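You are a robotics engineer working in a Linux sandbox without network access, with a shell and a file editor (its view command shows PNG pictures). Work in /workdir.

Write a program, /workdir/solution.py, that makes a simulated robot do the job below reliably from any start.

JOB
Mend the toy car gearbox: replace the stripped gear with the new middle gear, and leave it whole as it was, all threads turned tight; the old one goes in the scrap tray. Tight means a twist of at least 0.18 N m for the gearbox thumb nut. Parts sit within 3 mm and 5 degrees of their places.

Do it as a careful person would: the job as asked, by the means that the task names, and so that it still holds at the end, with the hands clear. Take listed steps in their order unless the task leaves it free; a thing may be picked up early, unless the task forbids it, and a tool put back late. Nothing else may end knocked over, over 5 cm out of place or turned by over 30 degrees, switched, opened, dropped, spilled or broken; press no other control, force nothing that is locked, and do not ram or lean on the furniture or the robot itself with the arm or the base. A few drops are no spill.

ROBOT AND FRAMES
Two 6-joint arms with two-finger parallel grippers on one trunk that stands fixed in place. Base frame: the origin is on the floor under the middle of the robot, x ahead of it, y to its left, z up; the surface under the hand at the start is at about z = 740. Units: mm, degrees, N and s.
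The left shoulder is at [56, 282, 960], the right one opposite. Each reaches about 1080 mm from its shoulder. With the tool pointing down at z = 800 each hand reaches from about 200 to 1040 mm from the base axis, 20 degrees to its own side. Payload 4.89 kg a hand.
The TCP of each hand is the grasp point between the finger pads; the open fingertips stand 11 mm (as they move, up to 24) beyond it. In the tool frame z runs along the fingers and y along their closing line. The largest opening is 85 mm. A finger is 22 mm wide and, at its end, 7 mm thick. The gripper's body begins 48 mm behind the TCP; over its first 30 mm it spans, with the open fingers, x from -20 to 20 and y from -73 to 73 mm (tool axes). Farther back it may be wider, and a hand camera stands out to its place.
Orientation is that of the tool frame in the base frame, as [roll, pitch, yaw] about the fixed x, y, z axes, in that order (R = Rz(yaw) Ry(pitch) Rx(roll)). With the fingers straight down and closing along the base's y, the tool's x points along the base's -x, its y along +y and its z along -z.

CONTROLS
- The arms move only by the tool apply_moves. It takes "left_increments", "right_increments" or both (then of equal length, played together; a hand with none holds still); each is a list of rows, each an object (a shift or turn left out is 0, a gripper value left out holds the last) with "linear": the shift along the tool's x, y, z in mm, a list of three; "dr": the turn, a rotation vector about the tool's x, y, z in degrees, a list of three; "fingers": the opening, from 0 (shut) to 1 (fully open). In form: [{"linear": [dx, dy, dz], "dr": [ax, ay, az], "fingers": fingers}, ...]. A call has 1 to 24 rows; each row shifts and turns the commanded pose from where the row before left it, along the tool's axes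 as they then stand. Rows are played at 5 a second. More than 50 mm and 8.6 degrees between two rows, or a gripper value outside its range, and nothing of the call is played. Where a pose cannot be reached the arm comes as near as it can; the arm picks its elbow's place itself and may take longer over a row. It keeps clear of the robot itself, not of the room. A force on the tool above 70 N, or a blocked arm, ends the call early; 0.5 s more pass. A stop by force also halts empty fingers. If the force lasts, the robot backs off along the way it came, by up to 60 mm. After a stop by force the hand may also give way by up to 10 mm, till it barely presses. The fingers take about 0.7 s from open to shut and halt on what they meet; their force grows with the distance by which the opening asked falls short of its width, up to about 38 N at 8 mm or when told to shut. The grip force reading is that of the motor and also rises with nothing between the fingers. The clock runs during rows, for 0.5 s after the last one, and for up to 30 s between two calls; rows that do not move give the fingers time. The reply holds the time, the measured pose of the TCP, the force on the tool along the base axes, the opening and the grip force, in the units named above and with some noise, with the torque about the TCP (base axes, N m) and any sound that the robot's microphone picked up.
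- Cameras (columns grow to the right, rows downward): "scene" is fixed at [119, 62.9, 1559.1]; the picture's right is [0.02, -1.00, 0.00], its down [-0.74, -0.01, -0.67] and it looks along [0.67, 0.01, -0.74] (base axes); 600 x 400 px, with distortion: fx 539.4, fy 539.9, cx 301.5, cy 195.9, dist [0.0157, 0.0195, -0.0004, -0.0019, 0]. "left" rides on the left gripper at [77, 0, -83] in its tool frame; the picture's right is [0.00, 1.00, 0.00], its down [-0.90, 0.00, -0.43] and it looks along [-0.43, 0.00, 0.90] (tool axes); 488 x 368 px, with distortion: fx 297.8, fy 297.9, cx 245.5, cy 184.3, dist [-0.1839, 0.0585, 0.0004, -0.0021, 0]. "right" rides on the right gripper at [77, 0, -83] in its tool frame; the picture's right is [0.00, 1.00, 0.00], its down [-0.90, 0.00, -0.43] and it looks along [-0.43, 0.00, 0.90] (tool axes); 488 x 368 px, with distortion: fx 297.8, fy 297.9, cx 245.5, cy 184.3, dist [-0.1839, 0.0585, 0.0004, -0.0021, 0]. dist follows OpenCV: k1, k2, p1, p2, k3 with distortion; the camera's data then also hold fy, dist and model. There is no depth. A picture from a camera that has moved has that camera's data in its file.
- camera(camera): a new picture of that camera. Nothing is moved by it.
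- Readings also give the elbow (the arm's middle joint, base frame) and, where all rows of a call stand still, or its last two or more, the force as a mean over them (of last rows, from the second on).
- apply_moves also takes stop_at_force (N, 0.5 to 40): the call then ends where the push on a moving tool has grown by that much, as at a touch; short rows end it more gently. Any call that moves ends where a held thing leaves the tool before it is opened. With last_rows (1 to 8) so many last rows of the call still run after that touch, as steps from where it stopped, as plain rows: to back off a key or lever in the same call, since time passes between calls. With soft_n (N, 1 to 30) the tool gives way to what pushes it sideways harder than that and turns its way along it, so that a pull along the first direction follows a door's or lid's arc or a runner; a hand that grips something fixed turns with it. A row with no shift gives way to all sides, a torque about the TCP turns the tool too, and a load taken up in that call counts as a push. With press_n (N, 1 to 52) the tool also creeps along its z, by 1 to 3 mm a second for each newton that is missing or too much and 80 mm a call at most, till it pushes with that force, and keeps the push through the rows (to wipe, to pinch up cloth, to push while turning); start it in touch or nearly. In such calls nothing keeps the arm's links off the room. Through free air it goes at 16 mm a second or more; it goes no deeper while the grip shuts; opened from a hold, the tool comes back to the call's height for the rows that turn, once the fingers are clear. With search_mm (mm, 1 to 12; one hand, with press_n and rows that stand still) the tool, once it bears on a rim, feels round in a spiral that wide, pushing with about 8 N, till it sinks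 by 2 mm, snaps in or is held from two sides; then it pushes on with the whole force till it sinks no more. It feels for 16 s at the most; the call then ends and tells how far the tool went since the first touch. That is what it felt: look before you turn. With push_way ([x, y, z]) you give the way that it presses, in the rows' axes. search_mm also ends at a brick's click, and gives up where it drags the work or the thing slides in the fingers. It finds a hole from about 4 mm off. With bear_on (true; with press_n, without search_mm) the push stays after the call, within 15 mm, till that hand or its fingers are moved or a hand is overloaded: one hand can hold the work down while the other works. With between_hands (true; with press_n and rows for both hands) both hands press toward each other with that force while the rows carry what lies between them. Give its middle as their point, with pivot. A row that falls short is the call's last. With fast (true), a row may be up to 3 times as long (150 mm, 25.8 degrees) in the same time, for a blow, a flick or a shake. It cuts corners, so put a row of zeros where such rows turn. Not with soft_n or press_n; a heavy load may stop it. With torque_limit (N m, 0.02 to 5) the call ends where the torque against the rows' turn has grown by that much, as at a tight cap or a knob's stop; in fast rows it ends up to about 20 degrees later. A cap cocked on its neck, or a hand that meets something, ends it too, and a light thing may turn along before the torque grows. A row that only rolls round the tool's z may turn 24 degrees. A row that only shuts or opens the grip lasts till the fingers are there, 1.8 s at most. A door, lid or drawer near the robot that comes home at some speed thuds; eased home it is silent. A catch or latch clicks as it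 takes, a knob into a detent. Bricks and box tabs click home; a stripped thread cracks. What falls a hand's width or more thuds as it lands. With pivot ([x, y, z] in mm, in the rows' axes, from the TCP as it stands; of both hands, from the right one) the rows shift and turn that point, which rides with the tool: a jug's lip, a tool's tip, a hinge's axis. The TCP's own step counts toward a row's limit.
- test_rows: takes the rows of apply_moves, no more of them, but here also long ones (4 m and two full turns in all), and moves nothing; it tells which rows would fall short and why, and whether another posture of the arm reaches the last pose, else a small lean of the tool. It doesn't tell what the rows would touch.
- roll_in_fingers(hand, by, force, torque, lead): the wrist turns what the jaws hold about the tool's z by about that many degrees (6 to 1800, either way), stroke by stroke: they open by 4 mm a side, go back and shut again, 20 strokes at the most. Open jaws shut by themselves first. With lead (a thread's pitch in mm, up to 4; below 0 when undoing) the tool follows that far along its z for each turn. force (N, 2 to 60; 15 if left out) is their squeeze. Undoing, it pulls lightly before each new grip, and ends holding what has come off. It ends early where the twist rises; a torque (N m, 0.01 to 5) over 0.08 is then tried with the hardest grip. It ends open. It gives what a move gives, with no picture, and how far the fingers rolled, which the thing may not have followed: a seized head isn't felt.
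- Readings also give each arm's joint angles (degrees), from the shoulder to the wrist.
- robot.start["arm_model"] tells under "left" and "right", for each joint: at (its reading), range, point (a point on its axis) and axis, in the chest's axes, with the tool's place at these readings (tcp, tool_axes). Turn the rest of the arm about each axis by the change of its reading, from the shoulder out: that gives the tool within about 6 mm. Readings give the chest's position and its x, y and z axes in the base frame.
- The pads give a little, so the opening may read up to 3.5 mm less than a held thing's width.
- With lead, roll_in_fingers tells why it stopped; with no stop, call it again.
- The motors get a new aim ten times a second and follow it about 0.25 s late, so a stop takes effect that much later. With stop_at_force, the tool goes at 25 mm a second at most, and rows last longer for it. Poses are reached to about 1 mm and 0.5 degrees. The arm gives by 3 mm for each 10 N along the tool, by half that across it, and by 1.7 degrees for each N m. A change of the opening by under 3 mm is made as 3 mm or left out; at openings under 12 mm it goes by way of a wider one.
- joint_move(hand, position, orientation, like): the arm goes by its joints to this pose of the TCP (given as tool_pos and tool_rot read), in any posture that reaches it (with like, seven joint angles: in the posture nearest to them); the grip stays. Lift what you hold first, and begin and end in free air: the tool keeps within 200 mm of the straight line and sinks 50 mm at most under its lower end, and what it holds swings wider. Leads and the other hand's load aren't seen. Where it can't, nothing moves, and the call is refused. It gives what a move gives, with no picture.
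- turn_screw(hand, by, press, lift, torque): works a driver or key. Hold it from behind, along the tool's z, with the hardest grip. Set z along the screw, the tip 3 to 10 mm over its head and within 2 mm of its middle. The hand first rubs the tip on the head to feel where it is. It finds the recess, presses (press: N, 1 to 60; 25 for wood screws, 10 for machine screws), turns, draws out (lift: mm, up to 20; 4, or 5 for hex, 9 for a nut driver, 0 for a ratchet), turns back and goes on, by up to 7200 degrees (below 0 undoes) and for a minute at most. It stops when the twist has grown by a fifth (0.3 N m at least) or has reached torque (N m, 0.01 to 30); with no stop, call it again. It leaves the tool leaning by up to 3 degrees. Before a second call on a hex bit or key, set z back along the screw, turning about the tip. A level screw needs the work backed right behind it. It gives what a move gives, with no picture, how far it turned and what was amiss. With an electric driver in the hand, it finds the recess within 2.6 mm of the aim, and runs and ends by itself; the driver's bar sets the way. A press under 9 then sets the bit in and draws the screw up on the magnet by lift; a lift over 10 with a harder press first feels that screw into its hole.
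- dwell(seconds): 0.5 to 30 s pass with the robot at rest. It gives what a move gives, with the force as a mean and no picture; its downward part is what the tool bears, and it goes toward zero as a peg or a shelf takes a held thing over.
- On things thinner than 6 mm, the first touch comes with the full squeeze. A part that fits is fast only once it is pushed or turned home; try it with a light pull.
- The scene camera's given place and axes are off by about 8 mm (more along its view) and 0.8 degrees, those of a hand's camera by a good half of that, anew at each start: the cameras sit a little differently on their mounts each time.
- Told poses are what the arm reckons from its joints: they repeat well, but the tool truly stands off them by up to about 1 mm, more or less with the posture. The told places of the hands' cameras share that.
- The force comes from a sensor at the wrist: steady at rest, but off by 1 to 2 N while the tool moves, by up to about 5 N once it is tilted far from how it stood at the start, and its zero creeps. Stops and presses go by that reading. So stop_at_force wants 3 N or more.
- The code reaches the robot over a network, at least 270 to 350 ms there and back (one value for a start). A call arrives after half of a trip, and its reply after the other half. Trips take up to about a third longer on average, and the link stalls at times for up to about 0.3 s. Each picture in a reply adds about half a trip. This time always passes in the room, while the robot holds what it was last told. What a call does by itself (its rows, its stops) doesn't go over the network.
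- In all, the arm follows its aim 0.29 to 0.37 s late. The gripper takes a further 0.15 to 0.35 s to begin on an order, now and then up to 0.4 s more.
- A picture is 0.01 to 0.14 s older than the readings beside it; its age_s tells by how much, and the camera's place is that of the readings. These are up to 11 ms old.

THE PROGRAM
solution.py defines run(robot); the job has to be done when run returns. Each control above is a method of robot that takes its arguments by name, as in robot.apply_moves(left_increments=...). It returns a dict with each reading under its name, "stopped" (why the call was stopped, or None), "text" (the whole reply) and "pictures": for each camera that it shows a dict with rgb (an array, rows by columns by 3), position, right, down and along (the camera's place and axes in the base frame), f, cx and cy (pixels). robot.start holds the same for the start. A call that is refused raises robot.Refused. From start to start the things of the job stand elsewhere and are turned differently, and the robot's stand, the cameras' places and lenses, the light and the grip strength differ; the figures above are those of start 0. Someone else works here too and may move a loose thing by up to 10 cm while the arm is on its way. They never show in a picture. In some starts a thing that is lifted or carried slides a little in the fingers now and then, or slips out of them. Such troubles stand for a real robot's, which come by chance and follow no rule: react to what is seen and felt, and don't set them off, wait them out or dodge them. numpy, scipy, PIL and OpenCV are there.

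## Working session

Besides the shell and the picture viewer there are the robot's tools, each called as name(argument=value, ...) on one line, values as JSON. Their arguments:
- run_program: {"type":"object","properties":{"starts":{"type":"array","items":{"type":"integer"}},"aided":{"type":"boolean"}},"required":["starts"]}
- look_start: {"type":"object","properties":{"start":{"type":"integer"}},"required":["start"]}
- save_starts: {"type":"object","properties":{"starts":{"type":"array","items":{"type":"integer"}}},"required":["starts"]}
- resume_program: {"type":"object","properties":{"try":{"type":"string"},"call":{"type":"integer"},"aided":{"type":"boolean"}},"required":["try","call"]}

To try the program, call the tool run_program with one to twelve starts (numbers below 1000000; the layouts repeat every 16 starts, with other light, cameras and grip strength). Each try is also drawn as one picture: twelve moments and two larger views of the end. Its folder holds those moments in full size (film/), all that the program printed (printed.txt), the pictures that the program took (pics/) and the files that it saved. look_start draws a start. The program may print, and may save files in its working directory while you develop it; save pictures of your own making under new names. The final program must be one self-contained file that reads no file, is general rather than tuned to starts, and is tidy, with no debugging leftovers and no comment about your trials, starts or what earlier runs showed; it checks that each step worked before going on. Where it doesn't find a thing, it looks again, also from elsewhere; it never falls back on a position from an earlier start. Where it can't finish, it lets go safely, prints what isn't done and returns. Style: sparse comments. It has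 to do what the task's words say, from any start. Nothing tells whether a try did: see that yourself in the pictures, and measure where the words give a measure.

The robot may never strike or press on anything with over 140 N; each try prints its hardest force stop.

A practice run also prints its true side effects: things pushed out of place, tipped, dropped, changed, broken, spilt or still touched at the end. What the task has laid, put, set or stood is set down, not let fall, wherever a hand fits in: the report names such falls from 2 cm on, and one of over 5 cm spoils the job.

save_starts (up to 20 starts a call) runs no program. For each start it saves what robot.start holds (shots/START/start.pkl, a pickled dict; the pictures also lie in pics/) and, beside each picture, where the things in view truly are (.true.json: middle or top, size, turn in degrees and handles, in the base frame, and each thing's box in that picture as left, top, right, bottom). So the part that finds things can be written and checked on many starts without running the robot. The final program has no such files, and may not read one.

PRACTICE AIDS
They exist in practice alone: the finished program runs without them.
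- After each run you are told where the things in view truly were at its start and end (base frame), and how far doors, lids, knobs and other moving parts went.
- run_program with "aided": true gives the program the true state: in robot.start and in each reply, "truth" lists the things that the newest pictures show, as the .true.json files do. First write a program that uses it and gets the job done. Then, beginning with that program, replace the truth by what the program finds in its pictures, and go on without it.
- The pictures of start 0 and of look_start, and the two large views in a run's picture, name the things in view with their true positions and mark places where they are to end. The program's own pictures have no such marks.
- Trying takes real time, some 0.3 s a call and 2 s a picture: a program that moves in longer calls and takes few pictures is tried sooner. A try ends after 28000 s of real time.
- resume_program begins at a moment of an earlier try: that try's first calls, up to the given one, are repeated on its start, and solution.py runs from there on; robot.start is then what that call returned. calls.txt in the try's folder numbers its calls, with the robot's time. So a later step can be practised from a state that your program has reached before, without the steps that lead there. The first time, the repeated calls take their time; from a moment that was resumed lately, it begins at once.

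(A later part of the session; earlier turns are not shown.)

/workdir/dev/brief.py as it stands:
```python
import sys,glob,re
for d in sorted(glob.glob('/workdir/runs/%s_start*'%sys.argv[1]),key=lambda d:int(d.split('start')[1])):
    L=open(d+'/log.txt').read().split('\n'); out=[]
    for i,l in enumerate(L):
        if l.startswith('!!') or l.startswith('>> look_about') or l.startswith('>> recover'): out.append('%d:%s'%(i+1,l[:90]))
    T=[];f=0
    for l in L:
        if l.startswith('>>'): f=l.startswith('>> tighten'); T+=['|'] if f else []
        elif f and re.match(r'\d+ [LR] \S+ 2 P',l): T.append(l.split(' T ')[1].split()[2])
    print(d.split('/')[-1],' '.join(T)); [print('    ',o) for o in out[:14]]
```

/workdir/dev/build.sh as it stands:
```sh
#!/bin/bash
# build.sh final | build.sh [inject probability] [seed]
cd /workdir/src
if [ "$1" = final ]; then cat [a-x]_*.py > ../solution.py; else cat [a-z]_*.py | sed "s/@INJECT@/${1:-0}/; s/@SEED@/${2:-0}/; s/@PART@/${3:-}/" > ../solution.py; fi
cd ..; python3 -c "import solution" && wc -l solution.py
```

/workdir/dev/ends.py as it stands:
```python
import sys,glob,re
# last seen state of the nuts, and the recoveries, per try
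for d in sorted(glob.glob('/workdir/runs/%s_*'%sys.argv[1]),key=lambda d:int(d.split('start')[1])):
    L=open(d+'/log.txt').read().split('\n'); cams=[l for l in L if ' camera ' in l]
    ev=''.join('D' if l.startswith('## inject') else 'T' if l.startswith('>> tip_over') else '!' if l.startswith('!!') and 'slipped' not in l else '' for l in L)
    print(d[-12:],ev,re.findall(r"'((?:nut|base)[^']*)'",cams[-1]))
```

run_program(starts=[312,100,101,102,103,105,112,115], aided=true)

```text
start 312: the program ran to its end; ended at 1042 s after 467 calls; force stops 0; side effects: none; picture: runs/051_start312/film.png
truly, at the start (base frame, mm): gearbox base middle [555.0, -162.0, 766.0], turned -103.0 degrees; middle gear middle [685.0, 18.0, 750.0], turned 151.0 degrees; drive gear middle [544.0, -212.0, 782.0], turned -103.0 degrees; gearbox cover middle [555.0, -162.0, 793.0], turned -103.0 degrees; gearbox thumb nut middle [516.0, -155.0, 793.0], turned -103.0 degrees; gearbox thumb nut middle [594.0, -172.0, 793.0], turned -103.0 degrees; scrap tray inside top [389.0, -63.0, 744.0], turned -135.0 degrees; scrap tray middle [389.0, -63.0, 751.0], turned -135.0 degrees
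truly, at the end (base frame, mm): gearbox base middle [555.0, -162.0, 766.0], turned -103.0 degrees; middle gear middle [552.0, -175.0, 768.0], turned 154.0 degrees; drive gear middle [544.0, -212.0, 782.0], turned -91.0 degrees; gearbox cover middle [555.0, -162.0, 793.0], turned -103.0 degrees; gearbox thumb nut middle [516.0, -154.0, 793.0], turned 26.0 degrees; gearbox thumb nut middle [594.0, -172.0, 793.0], turned 33.0 degrees; stripped gear middle [389.0, -63.0, 754.0], turned -80.0 degrees; scrap tray inside top [389.0, -63.0, 744.0], turned -135.0 degrees
the cover slipped out of the fingers; trying again
the cover has slid in the fingers; trying again
the thumb nut slipped out of the fingers; trying again
the thumb nut slipped out of the fingers; trying again

start 100: the program ran to its end; ended at 1038 s after 436 calls; force stops 0; side effects: none; picture: runs/051_start100/film.png
truly, at the start (base frame, mm): gearbox base middle [623.0, -90.0, 766.0], turned 170.0 degrees; middle gear middle [783.0, 36.0, 750.0], turned 103.0 degrees; drive gear middle [573.0, -81.0, 782.0], turned 170.0 degrees; gearbox cover middle [623.0, -90.0, 793.0], turned 170.0 degrees; gearbox thumb nut middle [629.0, -50.0, 793.0], turned 170.0 degrees; gearbox thumb nut middle [615.0, -129.0, 793.0], turned 170.0 degrees; scrap tray inside top [389.0, -63.0, 744.0], turned -135.0 degrees; gearbox leaflet middle [819.0, -236.0, 873.0], turned -134.0 degrees; scrap tray middle [389.0, -63.0, 751.0], turned -135.0 degrees
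truly, at the end (base frame, mm): gearbox base middle [622.0, -89.0, 766.0], turned 169.0 degrees; middle gear middle [610.0, -87.0, 768.0], turned 92.0 degrees; drive gear middle [573.0, -80.0, 782.0], turned 171.0 degrees; gearbox cover middle [623.0, -90.0, 793.0], turned 170.0 degrees; gearbox thumb nut middle [629.0, -50.0, 793.0], turned -15.0 degrees; gearbox thumb nut middle [614.0, -128.0, 793.0], turned -5.0 degrees; stripped gear middle [390.0, -63.0, 754.0], turned -167.0 degrees; scrap tray inside top [389.0, -63.0, 744.0], turned -135.0 degrees
the thumb nut slipped out of the fingers; trying again
the thumb nut slipped out of the fingers; trying again
the cover slipped out of the fingers; trying again
the new gear slipped out of the fingers; trying again
the drive gear slipped out of the fingers; trying again

start 101: the program ran to its end; ended at 1142 s after 472 calls; force stops 0; side effects: none; picture: runs/051_start101/film.png
truly, at the start (base frame, mm): gearbox base middle [829.0, -23.0, 766.0], turned -85.0 degrees; middle gear middle [870.0, 186.0, 750.0], turned 147.0 degrees; drive gear middle [833.0, -74.0, 782.0], turned -85.0 degrees; gearbox cover middle [829.0, -23.0, 793.0], turned -85.0 degrees; gearbox thumb nut middle [789.0, -27.0, 793.0], turned -85.0 degrees; gearbox thumb nut middle [869.0, -21.0, 793.0], turned -85.0 degrees; scrap tray inside top [620.0, -170.0, 744.0], turned -90.0 degrees; circuit breaker middle [820.0, 325.0, 777.0], turned -90.0 degrees; circuit breaker middle [813.0, 375.0, 777.0], turned -90.0 degrees; scrap tray middle [620.0, -170.0, 751.0], turned -90.0 degrees; circuit breaker middle [818.0, 425.0, 777.0], turned -90.0 degrees; circuit breaker middle [815.0, 475.0, 777.0], turned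 -90.0 degrees; earth leakage switch middle [940.0, 370.0, 777.0], turned -90.0 degrees; circuit breaker middle [812.0, 525.0, 777.0], turned -90.0 degrees; blank module middle [938.0, 440.0, 773.0], turned -90.0 degrees
truly, at the end (base frame, mm): gearbox base middle [829.0, -24.0, 766.0], turned -85.0 degrees; first gear middle [827.0, 1.0, 758.0], turned -93.0 degrees; middle gear middle [830.0, -37.0, 768.0], turned 98.0 degrees; drive gear middle [833.0, -74.0, 782.0], turned -22.0 degrees; gearbox cover middle [829.0, -23.0, 793.0], turned -85.0 degrees; gearbox thumb nut middle [789.0, -28.0, 793.0], turned 44.0 degrees; gearbox thumb nut middle [869.0, -22.0, 793.0], turned 118.0 degrees; stripped gear middle [620.0, -170.0, 754.0], turned -93.0 degrees; scrap tray inside top [620.0, -170.0, 744.0], turned -90.0 degrees
the thumb nut slipped out of the fingers; trying again
the cover slipped out of the fingers; trying again
the stripped gear slipped out of the fingers; trying again
the cover has slid in the fingers; trying again

start 102: the program ran to its end; ended at 1236 s after 522 calls; force stops 0; side effects: none; picture: runs/051_start102/film.png
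truly, at the start (base frame, mm): gearbox base middle [696.0, -126.0, 766.0], turned -104.0 degrees; middle gear middle [690.0, 135.0, 750.0], turned 168.0 degrees; drive gear middle [683.0, -176.0, 782.0], turned -104.0 degrees; gearbox cover middle [696.0, -126.0, 793.0], turned -104.0 degrees; gearbox thumb nut middle [656.0, -118.0, 793.0], turned -104.0 degrees; gearbox thumb nut middle [734.0, -137.0, 793.0], turned -104.0 degrees; scrap tray inside top [495.0, -28.0, 744.0], turned -135.0 degrees; scrap tray middle [495.0, -28.0, 751.0], turned -135.0 degrees; gearbox leaflet middle [930.0, -219.0, 873.0], turned -139.0 degrees
truly, at the end (base frame, mm): gearbox base middle [695.0, -126.0, 766.0], turned -104.0 degrees; middle gear middle [692.0, -139.0, 768.0], turned 115.0 degrees; drive gear middle [683.0, -176.0, 782.0], turned -105.0 degrees; gearbox cover middle [695.0, -126.0, 793.0], turned -104.0 degrees; gearbox thumb nut middle [656.0, -118.0, 793.0], turned 80.0 degrees; gearbox thumb nut middle [733.0, -137.0, 793.0], turned 101.0 degrees; stripped gear middle [495.0, -29.0, 754.0], turned -78.0 degrees; scrap tray inside top [495.0, -28.0, 744.0], turned -135.0 degrees
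the thumb nut slipped out of the fingers; trying again
the thumb nut slipped out of the fingers; trying again
the cover slipped out of the fingers; trying again
the new gear slipped out of the fingers; trying again
the cover has slid in the fingers; trying again
the fingers did not get hold of the thumb nut; trying again
the thumb nut slipped out of the fingers; trying again

start 103: the program ran to its end; ended at 1009 s after 438 calls; force stops 0; side effects: none; picture: runs/051_start103/film.png
truly, at the start (base frame, mm): gearbox base middle [678.0, -59.0, 766.0], turned -163.0 degrees; middle gear middle [599.0, 88.0, 750.0], turned 171.0 degrees; drive gear middle [629.0, -74.0, 782.0], turned -163.0 degrees; gearbox cover middle [678.0, -59.0, 793.0], turned -163.0 degrees; gearbox thumb nut middle [665.0, -21.0, 793.0], turned -163.0 degrees; gearbox thumb nut middle [689.0, -97.0, 793.0], turned -163.0 degrees; scrap tray inside top [460.0, 7.0, 744.0], turned -135.0 degrees; gearbox leaflet middle [881.0, -176.0, 873.0], turned -138.0 degrees; scrap tray middle [460.0, 7.0, 751.0], turned -135.0 degrees
truly, at the end (base frame, mm): gearbox base middle [676.0, -58.0, 766.0], turned -163.0 degrees; middle gear middle [664.0, -62.0, 768.0], turned 157.0 degrees; drive gear middle [627.0, -73.0, 782.0], turned -164.0 degrees; gearbox cover middle [676.0, -58.0, 793.0], turned -163.0 degrees; gearbox thumb nut middle [664.0, -20.0, 793.0], turned 9.0 degrees; gearbox thumb nut middle [687.0, -97.0, 793.0], turned 29.0 degrees; stripped gear middle [460.0, 7.0, 754.0], turned -147.0 degrees; scrap tray inside top [460.0, 7.0, 744.0], turned -135.0 degrees
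the thumb nut slipped out of the fingers; trying again
the thumb nut slipped out of the fingers; trying again
the cover has slid in the fingers; trying again
the thumb nut slipped out of the fingers; trying again

start 105: the program ran to its end; ended at 1252 s after 528 calls; force stops 0; side effects: none; picture: runs/051_start105/film.png
truly, at the start (base frame, mm): gearbox base middle [657.0, 51.0, 766.0], turned 149.0 degrees; middle gear middle [771.0, 178.0, 750.0], turned -65.0 degrees; drive gear middle [614.0, 78.0, 782.0], turned 149.0 degrees; gearbox cover middle [657.0, 51.0, 793.0], turned 149.0 degrees; gearbox thumb nut middle [677.0, 86.0, 793.0], turned 149.0 degrees; gearbox thumb nut middle [636.0, 18.0, 793.0], turned 149.0 degrees; scrap tray inside top [424.0, -28.0, 744.0], turned -135.0 degrees; gearbox leaflet middle [907.0, -159.0, 873.0], turned -118.0 degrees; scrap tray middle [424.0, -28.0, 751.0], turned -135.0 degrees
truly, at the end (base frame, mm): gearbox base middle [657.0, 52.0, 766.0], turned 149.0 degrees; drive gear middle [614.0, 78.0, 782.0], turned 149.0 degrees; gearbox cover middle [658.0, 51.0, 793.0], turned 149.0 degrees; gearbox thumb nut middle [677.0, 86.0, 793.0], turned -44.0 degrees; gearbox thumb nut middle [636.0, 18.0, 793.0], turned -52.0 degrees; stripped gear middle [424.0, -28.0, 754.0], turned 117.0 degrees; scrap tray inside top [424.0, -28.0, 744.0], turned -135.0 degrees
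the cover slipped out of the fingers; trying again
the drive gear slipped out of the fingers; trying again
the stripped gear slipped out of the fingers; trying again
the new gear slipped out of the fingers; trying again
the drive gear slipped out of the fingers; trying again
the cover has slid in the fingers; trying again
the thumb nut slipped out of the fingers; trying again

start 112: the program ran to its end; ended at 1252 s after 534 calls; force stops 0; side effects: none; picture: runs/051_start112/film.png
truly, at the start (base frame, mm): gearbox base middle [814.0, 3.0, 766.0], turned -131.0 degrees; middle gear middle [865.0, 166.0, 750.0], turned -5.0 degrees; drive gear middle [781.0, -36.0, 782.0], turned -131.0 degrees; gearbox cover middle [814.0, 3.0, 793.0], turned -131.0 degrees; gearbox thumb nut middle [784.0, 28.0, 793.0], turned -131.0 degrees; gearbox thumb nut middle [844.0, -25.0, 793.0], turned -131.0 degrees; scrap tray inside top [621.0, 128.0, 744.0], turned -15.0 degrees; gearbox leaflet middle [899.0, -187.0, 873.0], turned -130.0 degrees; scrap tray middle [621.0, 128.0, 751.0], turned -15.0 degrees
truly, at the end (base frame, mm): gearbox base middle [814.0, 1.0, 766.0], turned -131.0 degrees; drive gear middle [781.0, -37.0, 782.0], turned -132.0 degrees; gearbox cover middle [814.0, 1.0, 793.0], turned -131.0 degrees; gearbox thumb nut middle [783.0, 27.0, 793.0], turned 49.0 degrees; gearbox thumb nut middle [843.0, -26.0, 793.0], turned -115.0 degrees; stripped gear middle [622.0, 129.0, 754.0], turned -138.0 degrees; scrap tray inside top [621.0, 128.0, 744.0], turned -15.0 degrees
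the thumb nut slipped out of the fingers; trying again
the cover slipped out of the fingers; trying again
the drive gear slipped out of the fingers; trying again
the stripped gear slipped out of the fingers; trying again
the drive gear slipped out of the fingers; trying again
the cover has slid in the fingers; trying again

start 115: the program ran to its end; ended at 1281 s after 552 calls; force stops 0; side effects: none; picture: runs/051_start115/film.png
truly, at the start (base frame, mm): gearbox base middle [736.0, 18.0, 766.0], turned 44.0 degrees; middle gear middle [807.0, -141.0, 750.0], turned -28.0 degrees; drive gear middle [773.0, 54.0, 782.0], turned 44.0 degrees; gearbox cover middle [736.0, 18.0, 793.0], turned 44.0 degrees; gearbox thumb nut middle [765.0, -10.0, 793.0], turned 44.0 degrees; gearbox thumb nut middle [709.0, 48.0, 793.0], turned 44.0 degrees; scrap tray inside top [930.0, 120.0, 744.0], turned 90.0 degrees; gearbox leaflet middle [461.0, -48.0, 873.0], turned 97.0 degrees; earth leakage switch middle [610.0, -420.0, 777.0], turned 90.0 degrees; circuit breaker middle [730.0, -375.0, 777.0], turned 90.0 degrees; blank module middle [612.0, -490.0, 773.0], turned 90.0 degrees; circuit breaker middle [737.0, -425.0, 777.0], turned 90.0 degrees; circuit breaker middle [732.0, -475.0, 777.0], turned 90.0 degrees; main switch middle [615.0, -560.0, 777.0], turned 90.0 degrees; circuit breaker middle [735.0, -525.0, 777.0], turned 90.0 degrees
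truly, at the end (base frame, mm): gearbox base middle [735.0, 19.0, 766.0], turned 44.0 degrees; drive gear middle [772.0, 55.0, 782.0], turned -43.0 degrees; gearbox cover middle [735.0, 19.0, 793.0], turned 44.0 degrees; gearbox thumb nut middle [764.0, -9.0, 793.0], turned -159.0 degrees; gearbox thumb nut middle [708.0, 48.0, 793.0], turned 177.0 degrees; stripped gear middle [928.0, 120.0, 754.0], turned 57.0 degrees; scrap tray inside top [930.0, 120.0, 744.0], turned 90.0 degrees; fuse box leaflet middle [411.0, -795.0, 873.0], turned 90.0 degrees; blank module middle [612.0, -490.0, 773.0], turned 90.0 degrees; main switch middle [615.0, -560.0, 777.0], turned 90.0 degrees; earth leakage switch middle [610.0, -420.0, 777.0], turned 90.0 degrees
the drive gear slipped out of the fingers; trying again
the stripped gear slipped out of the fingers; trying again
the cover has slid in the fingers; trying again
the thumb nut slipped out of the fingers; trying again
the thumb nut slipped out of the fingers; trying again
```

```bash
cd /workdir && python3 dev/brief.py 051 | grep start; python3 dev/ends.py 051; cp -r src dev/src_v7; dev/build.sh final && cp solution.py dev/final_052.py && diff dev/final_044.py solution.py; md5sum solution.py
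```

```text
051_start100 | 0.22 0.31 | 0.28 0.36
051_start101 | 0.26 0.23 0.03 0.31 | 0.22 0.31
051_start102 | 0.24 | 0.21 0.1 0.25 0.26
051_start103 | 0.24 0.32 | 0.18 0.1 0.21 0.3
051_start105 | 0.19 0.29 | 0.18 0.26
051_start112 | 0.11 0.17 0.26 | 0.19 0.13 0.17 0.24
051_start115 | 0.21 0.3 | 0.23 0.28 0.33
051_start312 | 0.23 0.33 | 0.28 0.36
051_start100 DDDDD ['base 622 -89 766 y169 t0', 'nut 629 -50 793 y-15 t0', 'nut 614 -128 793 y-5 t0']
051_start101 DDDD! ['base 829 -24 766 y-85 t0', 'nut 789 -28 793 y44 t0', 'nut 869 -22 793 y118 t0']
051_start102 DDDDD!!D ['base 695 -126 766 y-104 t0', 'nut 656 -118 793 y80 t0', 'nut 733 -137 793 y101 t0']
051_start103 DDDD!D ['base 676 -58 766 y-163 t0', 'nut 664 -20 793 y9 t0', 'nut 687 -97 793 y29 t0']
051_start105 DDDDDD!D ['base 657 52 766 y149 t0', 'nut 677 86 793 y-44 t0', 'nut 636 18 793 y-52 t0']
051_start112 DDDDDD! ['base 814 1 766 y-131 t0', 'nut 783 27 793 y49 t0', 'nut 843 -26 793 y-115 t0']
051_start115 DDDD!DD ['base 735 19 766 y44 t0', 'nut 764 -9 793 y-159 t0', 'nut 708 48 793 y177 t0']
051_start312 DD!DD ['base 555 -162 766 y-103 t0', 'nut 516 -154 793 y26 t0', 'nut 594 -172 793 y33 t0']
1467 solution.py
212c212,213
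<             if self.load and self.gap < 0.6 * self.load.width:
---
>             stopped = self.reply['stopped']
>             if self.load and (self.gap < 0.6 * self.load.width or 'left the tool' in (stopped or '')):
216,217c217,218
<             if self.reply['stopped']:
<                 return self.reply['stopped']
---
>             if stopped:
>                 return stopped
fa951d9c14897a00eaa327b19ef84f6e  solution.py
```

run_program(starts=[324,325,326,327,328,329,330,331,332,333,334,335])

```text
start 324: the program ran to its end; ended at 815 s after 325 calls; force stops 0; side effects: none; picture: runs/052_start324/film.png
truly, at the start (base frame, mm): gearbox base middle [623.0, -90.0, 766.0], turned 170.0 degrees; middle gear middle [783.0, 35.0, 750.0], turned 103.0 degrees; drive gear middle [573.0, -81.0, 782.0], turned 170.0 degrees; gearbox cover middle [623.0, -90.0, 793.0], turned 170.0 degrees; gearbox thumb nut middle [629.0, -50.0, 793.0], turned 170.0 degrees; gearbox thumb nut middle [615.0, -129.0, 793.0], turned 170.0 degrees; scrap tray inside top [389.0, -64.0, 744.0], turned -135.0 degrees; gearbox leaflet middle [819.0, -237.0, 873.0], turned -134.0 degrees; circuit breaker middle [880.0, 145.0, 777.0], turned -135.0 degrees; scrap tray middle [389.0, -64.0, 751.0], turned -135.0 degrees; circuit breaker middle [911.0, 185.0, 777.0], turned -135.0 degrees; circuit breaker middle [950.0, 217.0, 777.0], turned -135.0 degrees
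truly, at the end (base frame, mm): gearbox base middle [621.0, -90.0, 766.0], turned 169.0 degrees; middle gear middle [609.0, -87.0, 768.0], turned 51.0 degrees; drive gear middle [571.0, -80.0, 782.0], turned -177.0 degrees; gearbox cover middle [622.0, -90.0, 793.0], turned 169.0 degrees; gearbox thumb nut middle [628.0, -51.0, 793.0], turned -51.0 degrees; gearbox thumb nut middle [612.0, -129.0, 793.0], turned -67.0 degrees; stripped gear middle [389.0, -64.0, 754.0], turned 177.0 degrees; scrap tray inside top [389.0, -64.0, 744.0], turned -135.0 degrees

start 325: the program ran to its end; ended at 897 s after 364 calls; force stops 0; side effects: none; picture: runs/052_start325/film.png
truly, at the start (base frame, mm): gearbox base middle [829.0, -23.0, 766.0], turned -85.0 degrees; middle gear middle [870.0, 186.0, 750.0], turned 147.0 degrees; drive gear middle [833.0, -74.0, 782.0], turned -85.0 degrees; gearbox cover middle [829.0, -23.0, 793.0], turned -85.0 degrees; gearbox thumb nut middle [789.0, -27.0, 793.0], turned -85.0 degrees; gearbox thumb nut middle [869.0, -21.0, 793.0], turned -85.0 degrees; scrap tray inside top [620.0, -170.0, 744.0], turned -90.0 degrees; scrap tray middle [620.0, -170.0, 751.0], turned -90.0 degrees; circuit breaker middle [820.0, 325.0, 777.0], turned -90.0 degrees; circuit breaker middle [813.0, 375.0, 777.0], turned -90.0 degrees; circuit breaker middle [818.0, 425.0, 777.0], turned -90.0 degrees; circuit breaker middle [815.0, 475.0, 777.0], turned -90.0 degrees; circuit breaker middle [812.0, 525.0, 777.0], turned -90.0 degrees
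truly, at the end (base frame, mm): gearbox base middle [828.0, -24.0, 766.0], turned -85.0 degrees; first gear middle [826.0, 1.0, 758.0], turned -85.0 degrees; middle gear middle [829.0, -37.0, 768.0], turned 95.0 degrees; drive gear middle [832.0, -75.0, 782.0], turned -61.0 degrees; gearbox cover middle [828.0, -24.0, 793.0], turned -85.0 degrees; gearbox thumb nut middle [788.0, -29.0, 793.0], turned 58.0 degrees; gearbox thumb nut middle [868.0, -22.0, 793.0], turned 44.0 degrees; stripped gear middle [620.0, -170.0, 754.0], turned -93.0 degrees; scrap tray inside top [620.0, -170.0, 744.0], turned -90.0 degrees

start 326: the program ran to its end; ended at 871 s after 363 calls; force stops 0; side effects: none; picture: runs/052_start326/film.png
truly, at the start (base frame, mm): gearbox base middle [696.0, -126.0, 766.0], turned -104.0 degrees; middle gear middle [690.0, 135.0, 750.0], turned 168.0 degrees; drive gear middle [684.0, -176.0, 782.0], turned -104.0 degrees; gearbox cover middle [696.0, -126.0, 793.0], turned -104.0 degrees; gearbox thumb nut middle [657.0, -118.0, 793.0], turned -104.0 degrees; gearbox thumb nut middle [734.0, -137.0, 793.0], turned -104.0 degrees; scrap tray inside top [495.0, -28.0, 744.0], turned -135.0 degrees; scrap tray middle [495.0, -28.0, 751.0], turned -135.0 degrees
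truly, at the end (base frame, mm): gearbox base middle [695.0, -126.0, 766.0], turned -104.0 degrees; middle gear middle [692.0, -138.0, 768.0], turned -143.0 degrees; drive gear middle [683.0, -175.0, 782.0], turned -116.0 degrees; gearbox cover middle [695.0, -126.0, 793.0], turned -104.0 degrees; gearbox thumb nut middle [656.0, -117.0, 793.0], turned 17.0 degrees; gearbox thumb nut middle [733.0, -136.0, 793.0], turned 78.0 degrees; stripped gear middle [495.0, -28.0, 754.0], turned -79.0 degrees; scrap tray inside top [495.0, -28.0, 744.0], turned -135.0 degrees
the drive gear slipped out of the fingers; trying again

start 327: the program ran to its end; ended at 799 s after 327 calls; force stops 0; side effects: none; picture: runs/052_start327/film.png
truly, at the start (base frame, mm): gearbox base middle [678.0, -59.0, 766.0], turned -163.0 degrees; middle gear middle [599.0, 88.0, 750.0], turned 171.0 degrees; drive gear middle [629.0, -74.0, 782.0], turned -163.0 degrees; gearbox cover middle [678.0, -59.0, 793.0], turned -163.0 degrees; gearbox thumb nut middle [665.0, -21.0, 793.0], turned -163.0 degrees; gearbox thumb nut middle [689.0, -97.0, 793.0], turned -163.0 degrees; gearbox leaflet middle [881.0, -176.0, 873.0], turned -138.0 degrees; circuit breaker middle [951.0, 216.0, 777.0], turned -135.0 degrees; circuit breaker middle [981.0, 256.0, 777.0], turned -135.0 degrees
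truly, at the end (base frame, mm): gearbox base middle [677.0, -59.0, 766.0], turned -163.0 degrees; middle gear middle [665.0, -63.0, 768.0], turned 159.0 degrees; drive gear middle [629.0, -74.0, 782.0], turned -161.0 degrees; gearbox cover middle [677.0, -59.0, 793.0], turned -163.0 degrees; gearbox thumb nut middle [665.0, -21.0, 793.0], turned -30.0 degrees; gearbox thumb nut middle [688.0, -97.0, 793.0], turned 65.0 degrees; scrap tray inside top [460.0, 7.0, 744.0], turned -135.0 degrees

start 328: the program ran to its end; ended at 896 s after 361 calls; force stops 0; side effects: none; picture: runs/052_start328/film.png
truly, at the start (base frame, mm): gearbox base middle [555.0, -162.0, 766.0], turned -103.0 degrees; middle gear middle [685.0, 18.0, 750.0], turned 151.0 degrees; drive gear middle [544.0, -212.0, 782.0], turned -103.0 degrees; gearbox cover middle [555.0, -162.0, 793.0], turned -103.0 degrees; gearbox thumb nut middle [516.0, -155.0, 793.0], turned -103.0 degrees; gearbox thumb nut middle [594.0, -172.0, 793.0], turned -103.0 degrees; scrap tray inside top [389.0, -63.0, 744.0], turned -135.0 degrees; scrap tray middle [389.0, -63.0, 751.0], turned -135.0 degrees; circuit breaker middle [880.0, 145.0, 777.0], turned -135.0 degrees
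truly, at the end (base frame, mm): gearbox base middle [555.0, -164.0, 766.0], turned -103.0 degrees; middle gear middle [553.0, -177.0, 768.0], turned 154.0 degrees; drive gear middle [544.0, -214.0, 782.0], turned -104.0 degrees; gearbox cover middle [555.0, -164.0, 793.0], turned -103.0 degrees; gearbox thumb nut middle [516.0, -156.0, 793.0], turned 35.0 degrees; gearbox thumb nut middle [594.0, -174.0, 793.0], turned 28.0 degrees; stripped gear middle [389.0, -63.0, 754.0], turned -86.0 degrees; scrap tray inside top [389.0, -63.0, 744.0], turned -135.0 degrees

start 329: the program ran to its end; ended at 845 s after 335 calls; force stops 0; side effects: none; picture: runs/052_start329/film.png
truly, at the start (base frame, mm): gearbox base middle [657.0, 51.0, 766.0], turned 149.0 degrees; middle gear middle [771.0, 178.0, 750.0], turned -65.0 degrees; drive gear middle [614.0, 78.0, 782.0], turned 149.0 degrees; gearbox cover middle [657.0, 51.0, 793.0], turned 149.0 degrees; gearbox thumb nut middle [677.0, 86.0, 793.0], turned 149.0 degrees; gearbox thumb nut middle [636.0, 18.0, 793.0], turned 149.0 degrees; scrap tray inside top [424.0, -28.0, 744.0], turned -135.0 degrees; scrap tray middle [424.0, -28.0, 751.0], turned -135.0 degrees; circuit breaker middle [916.0, 180.0, 777.0], turned -135.0 degrees
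truly, at the end (base frame, mm): gearbox base middle [657.0, 51.0, 766.0], turned 149.0 degrees; drive gear middle [613.0, 78.0, 782.0], turned 149.0 degrees; gearbox cover middle [657.0, 52.0, 793.0], turned 149.0 degrees; gearbox thumb nut middle [677.0, 86.0, 793.0], turned -43.0 degrees; gearbox thumb nut middle [635.0, 18.0, 793.0], turned -47.0 degrees; stripped gear middle [425.0, -29.0, 754.0], turned 138.0 degrees; scrap tray inside top [424.0, -28.0, 744.0], turned -135.0 degrees

start 330: the program ran to its end; ended at 873 s after 360 calls; force stops 0; side effects: none; picture: runs/052_start330/film.png
truly, at the start (base frame, mm): gearbox base middle [731.0, -7.0, 766.0], turned 150.0 degrees; middle gear middle [811.0, 130.0, 750.0], turned 176.0 degrees; drive gear middle [686.0, 18.0, 782.0], turned 150.0 degrees; gearbox cover middle [731.0, -7.0, 793.0], turned 150.0 degrees; gearbox thumb nut middle [750.0, 28.0, 793.0], turned 150.0 degrees; gearbox thumb nut middle [710.0, -41.0, 793.0], turned 150.0 degrees; scrap tray inside top [495.0, -28.0, 744.0], turned -135.0 degrees; scrap tray middle [495.0, -28.0, 751.0], turned -135.0 degrees; gearbox leaflet middle [957.0, -199.0, 873.0], turned -153.0 degrees
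truly, at the end (base frame, mm): gearbox base middle [731.0, -6.0, 766.0], turned 150.0 degrees; first gear middle [752.0, -18.0, 758.0], turned 151.0 degrees; middle gear middle [719.0, 0.0, 768.0], turned 9.0 degrees; drive gear middle [686.0, 19.0, 782.0], turned -122.0 degrees; gearbox cover middle [731.0, -7.0, 793.0], turned 150.0 degrees; gearbox thumb nut middle [750.0, 29.0, 793.0], turned -86.0 degrees; gearbox thumb nut middle [710.0, -40.0, 793.0], turned -83.0 degrees; stripped gear middle [496.0, -29.0, 754.0], turned 162.0 degrees; scrap tray inside top [495.0, -28.0, 744.0], turned -135.0 degrees

start 331: the program ran to its end; ended at 840 s after 343 calls; force stops 0; side effects: none; picture: runs/052_start331/film.png
truly, at the start (base frame, mm): gearbox base middle [650.0, -221.0, 766.0], turned -140.0 degrees; middle gear middle [732.0, -73.0, 750.0], turned 56.0 degrees; drive gear middle [611.0, -253.0, 782.0], turned -140.0 degrees; gearbox cover middle [650.0, -221.0, 793.0], turned -140.0 degrees; gearbox thumb nut middle [624.0, -191.0, 793.0], turned -140.0 degrees; gearbox thumb nut middle [675.0, -252.0, 793.0], turned -140.0 degrees; scrap tray inside top [583.0, -39.0, 744.0], turned -65.0 degrees; scrap tray middle [583.0, -39.0, 751.0], turned -65.0 degrees; gearbox leaflet middle [858.0, -341.0, 873.0], turned -140.0 degrees
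truly, at the end (base frame, mm): gearbox base middle [650.0, -222.0, 766.0], turned -140.0 degrees; middle gear middle [640.0, -231.0, 768.0], turned -25.0 degrees; drive gear middle [610.0, -255.0, 782.0], turned -155.0 degrees; gearbox cover middle [650.0, -221.0, 793.0], turned -140.0 degrees; gearbox thumb nut middle [623.0, -192.0, 793.0], turned -27.0 degrees; gearbox thumb nut middle [674.0, -253.0, 793.0], turned 77.0 degrees; stripped gear middle [583.0, -39.0, 754.0], turned -123.0 degrees; scrap tray inside top [583.0, -39.0, 744.0], turned -65.0 degrees

start 332: the program ran to its end; ended at 856 s after 353 calls; force stops 0; side effects: none; picture: runs/052_start332/film.png
truly, at the start (base frame, mm): gearbox base middle [650.0, -52.0, 766.0], turned -151.0 degrees; middle gear middle [877.0, 39.0, 750.0], turned -146.0 degrees; drive gear middle [605.0, -76.0, 782.0], turned -151.0 degrees; gearbox cover middle [650.0, -52.0, 793.0], turned -151.0 degrees; gearbox thumb nut middle [630.0, -17.0, 793.0], turned -151.0 degrees; gearbox thumb nut middle [669.0, -87.0, 793.0], turned -151.0 degrees; scrap tray inside top [460.0, -134.0, 744.0], turned -135.0 degrees; circuit breaker middle [951.0, 75.0, 777.0], turned -135.0 degrees; circuit breaker middle [981.0, 115.0, 777.0], turned -135.0 degrees; scrap tray middle [460.0, -134.0, 751.0], turned -135.0 degrees; gearbox leaflet middle [912.0, -265.0, 873.0], turned -118.0 degrees; circuit breaker middle [1020.0, 147.0, 777.0], turned -135.0 degrees
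truly, at the end (base frame, mm): gearbox base middle [649.0, -53.0, 766.0], turned -151.0 degrees; first gear middle [671.0, -40.0, 758.0], turned -149.0 degrees; middle gear middle [638.0, -59.0, 768.0], turned 106.0 degrees; drive gear middle [605.0, -77.0, 782.0], turned 168.0 degrees; gearbox cover middle [649.0, -52.0, 793.0], turned -151.0 degrees; gearbox thumb nut middle [629.0, -18.0, 793.0], turned -9.0 degrees; gearbox thumb nut middle [668.0, -88.0, 793.0], turned 10.0 degrees; stripped gear middle [459.0, -134.0, 754.0], turned -147.0 degrees; scrap tray inside top [460.0, -134.0, 744.0], turned -135.0 degrees

start 333: the program ran to its end; ended at 815 s after 335 calls; force stops 0; side effects: none; picture: runs/052_start333/film.png
truly, at the start (base frame, mm): gearbox base middle [606.0, -71.0, 766.0], turned -155.0 degrees; middle gear middle [710.0, -178.0, 750.0], turned 125.0 degrees; drive gear middle [560.0, -93.0, 782.0], turned -155.0 degrees; gearbox cover middle [606.0, -71.0, 793.0], turned -155.0 degrees; gearbox thumb nut middle [588.0, -35.0, 793.0], turned -155.0 degrees; gearbox thumb nut middle [622.0, -108.0, 793.0], turned -155.0 degrees; scrap tray inside top [389.0, -134.0, 744.0], turned -135.0 degrees; gearbox leaflet middle [841.0, -326.0, 873.0], turned -146.0 degrees; scrap tray middle [389.0, -134.0, 751.0], turned -135.0 degrees
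truly, at the end (base frame, mm): gearbox base middle [606.0, -71.0, 766.0], turned -155.0 degrees; middle gear middle [594.0, -77.0, 768.0], turned 167.0 degrees; drive gear middle [559.0, -93.0, 782.0], turned -142.0 degrees; gearbox cover middle [606.0, -71.0, 793.0], turned -155.0 degrees; gearbox thumb nut middle [588.0, -35.0, 793.0], turned -22.0 degrees; gearbox thumb nut middle [622.0, -108.0, 793.0], turned -11.0 degrees; stripped gear middle [389.0, -134.0, 754.0], turned -153.0 degrees; scrap tray inside top [389.0, -134.0, 744.0], turned -135.0 degrees

start 334: the program ran to its end; ended at 837 s after 339 calls; force stops 0; side effects: none; picture: runs/052_start334/film.png
truly, at the start (base frame, mm): gearbox base middle [659.0, 46.0, 766.0], turned -114.0 degrees; middle gear middle [656.0, -156.0, 750.0], turned 59.0 degrees; drive gear middle [638.0, -1.0, 782.0], turned -114.0 degrees; gearbox cover middle [659.0, 46.0, 793.0], turned -114.0 degrees; gearbox thumb nut middle [623.0, 61.0, 793.0], turned -114.0 degrees; gearbox thumb nut middle [695.0, 28.0, 793.0], turned -114.0 degrees; gearbox leaflet middle [853.0, -258.0, 873.0], turned -131.0 degrees; circuit breaker middle [916.0, 180.0, 777.0], turned -135.0 degrees; circuit breaker middle [946.0, 221.0, 777.0], turned -135.0 degrees; circuit breaker middle [985.0, 252.0, 777.0], turned -135.0 degrees; circuit breaker middle [1018.0, 290.0, 777.0], turned -135.0 degrees; circuit breaker middle [1051.0, 327.0, 777.0], turned -135.0 degrees
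truly, at the end (base frame, mm): gearbox base middle [659.0, 43.0, 766.0], turned -114.0 degrees; drive gear middle [639.0, -3.0, 782.0], turned -101.0 degrees; gearbox cover middle [659.0, 44.0, 793.0], turned -114.0 degrees; gearbox thumb nut middle [622.0, 58.0, 793.0], turned 10.0 degrees; gearbox thumb nut middle [695.0, 26.0, 793.0], turned 56.0 degrees; stripped gear middle [424.0, -28.0, 754.0], turned -123.0 degrees

start 335: the program ran to its end; ended at 788 s after 328 calls; force stops 0; side effects: none; picture: runs/052_start335/film.png
truly, at the start (base frame, mm): gearbox base middle [567.0, -25.0, 766.0], turned -174.0 degrees; middle gear middle [517.0, -207.0, 750.0], turned -9.0 degrees; drive gear middle [517.0, -30.0, 782.0], turned -174.0 degrees; gearbox cover middle [567.0, -25.0, 793.0], turned -174.0 degrees; gearbox thumb nut middle [562.0, 15.0, 793.0], turned -174.0 degrees; gearbox thumb nut middle [571.0, -64.0, 793.0], turned -174.0 degrees; scrap tray inside top [354.0, -170.0, 744.0], turned -135.0 degrees; gearbox leaflet middle [794.0, -368.0, 873.0], turned -117.0 degrees; scrap tray middle [354.0, -170.0, 751.0], turned -135.0 degrees
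truly, at the end (base frame, mm): gearbox base middle [567.0, -25.0, 766.0], turned -174.0 degrees; middle gear middle [554.0, -27.0, 768.0], turned 7.0 degrees; drive gear middle [516.0, -31.0, 782.0], turned -175.0 degrees; gearbox cover middle [567.0, -25.0, 793.0], turned -174.0 degrees; gearbox thumb nut middle [562.0, 15.0, 793.0], turned 4.0 degrees; gearbox thumb nut middle [570.0, -65.0, 793.0], turned -45.0 degrees; stripped gear middle [354.0, -170.0, 754.0], turned -177.0 degrees; scrap tray inside top [354.0, -170.0, 744.0], turned -135.0 degrees
```

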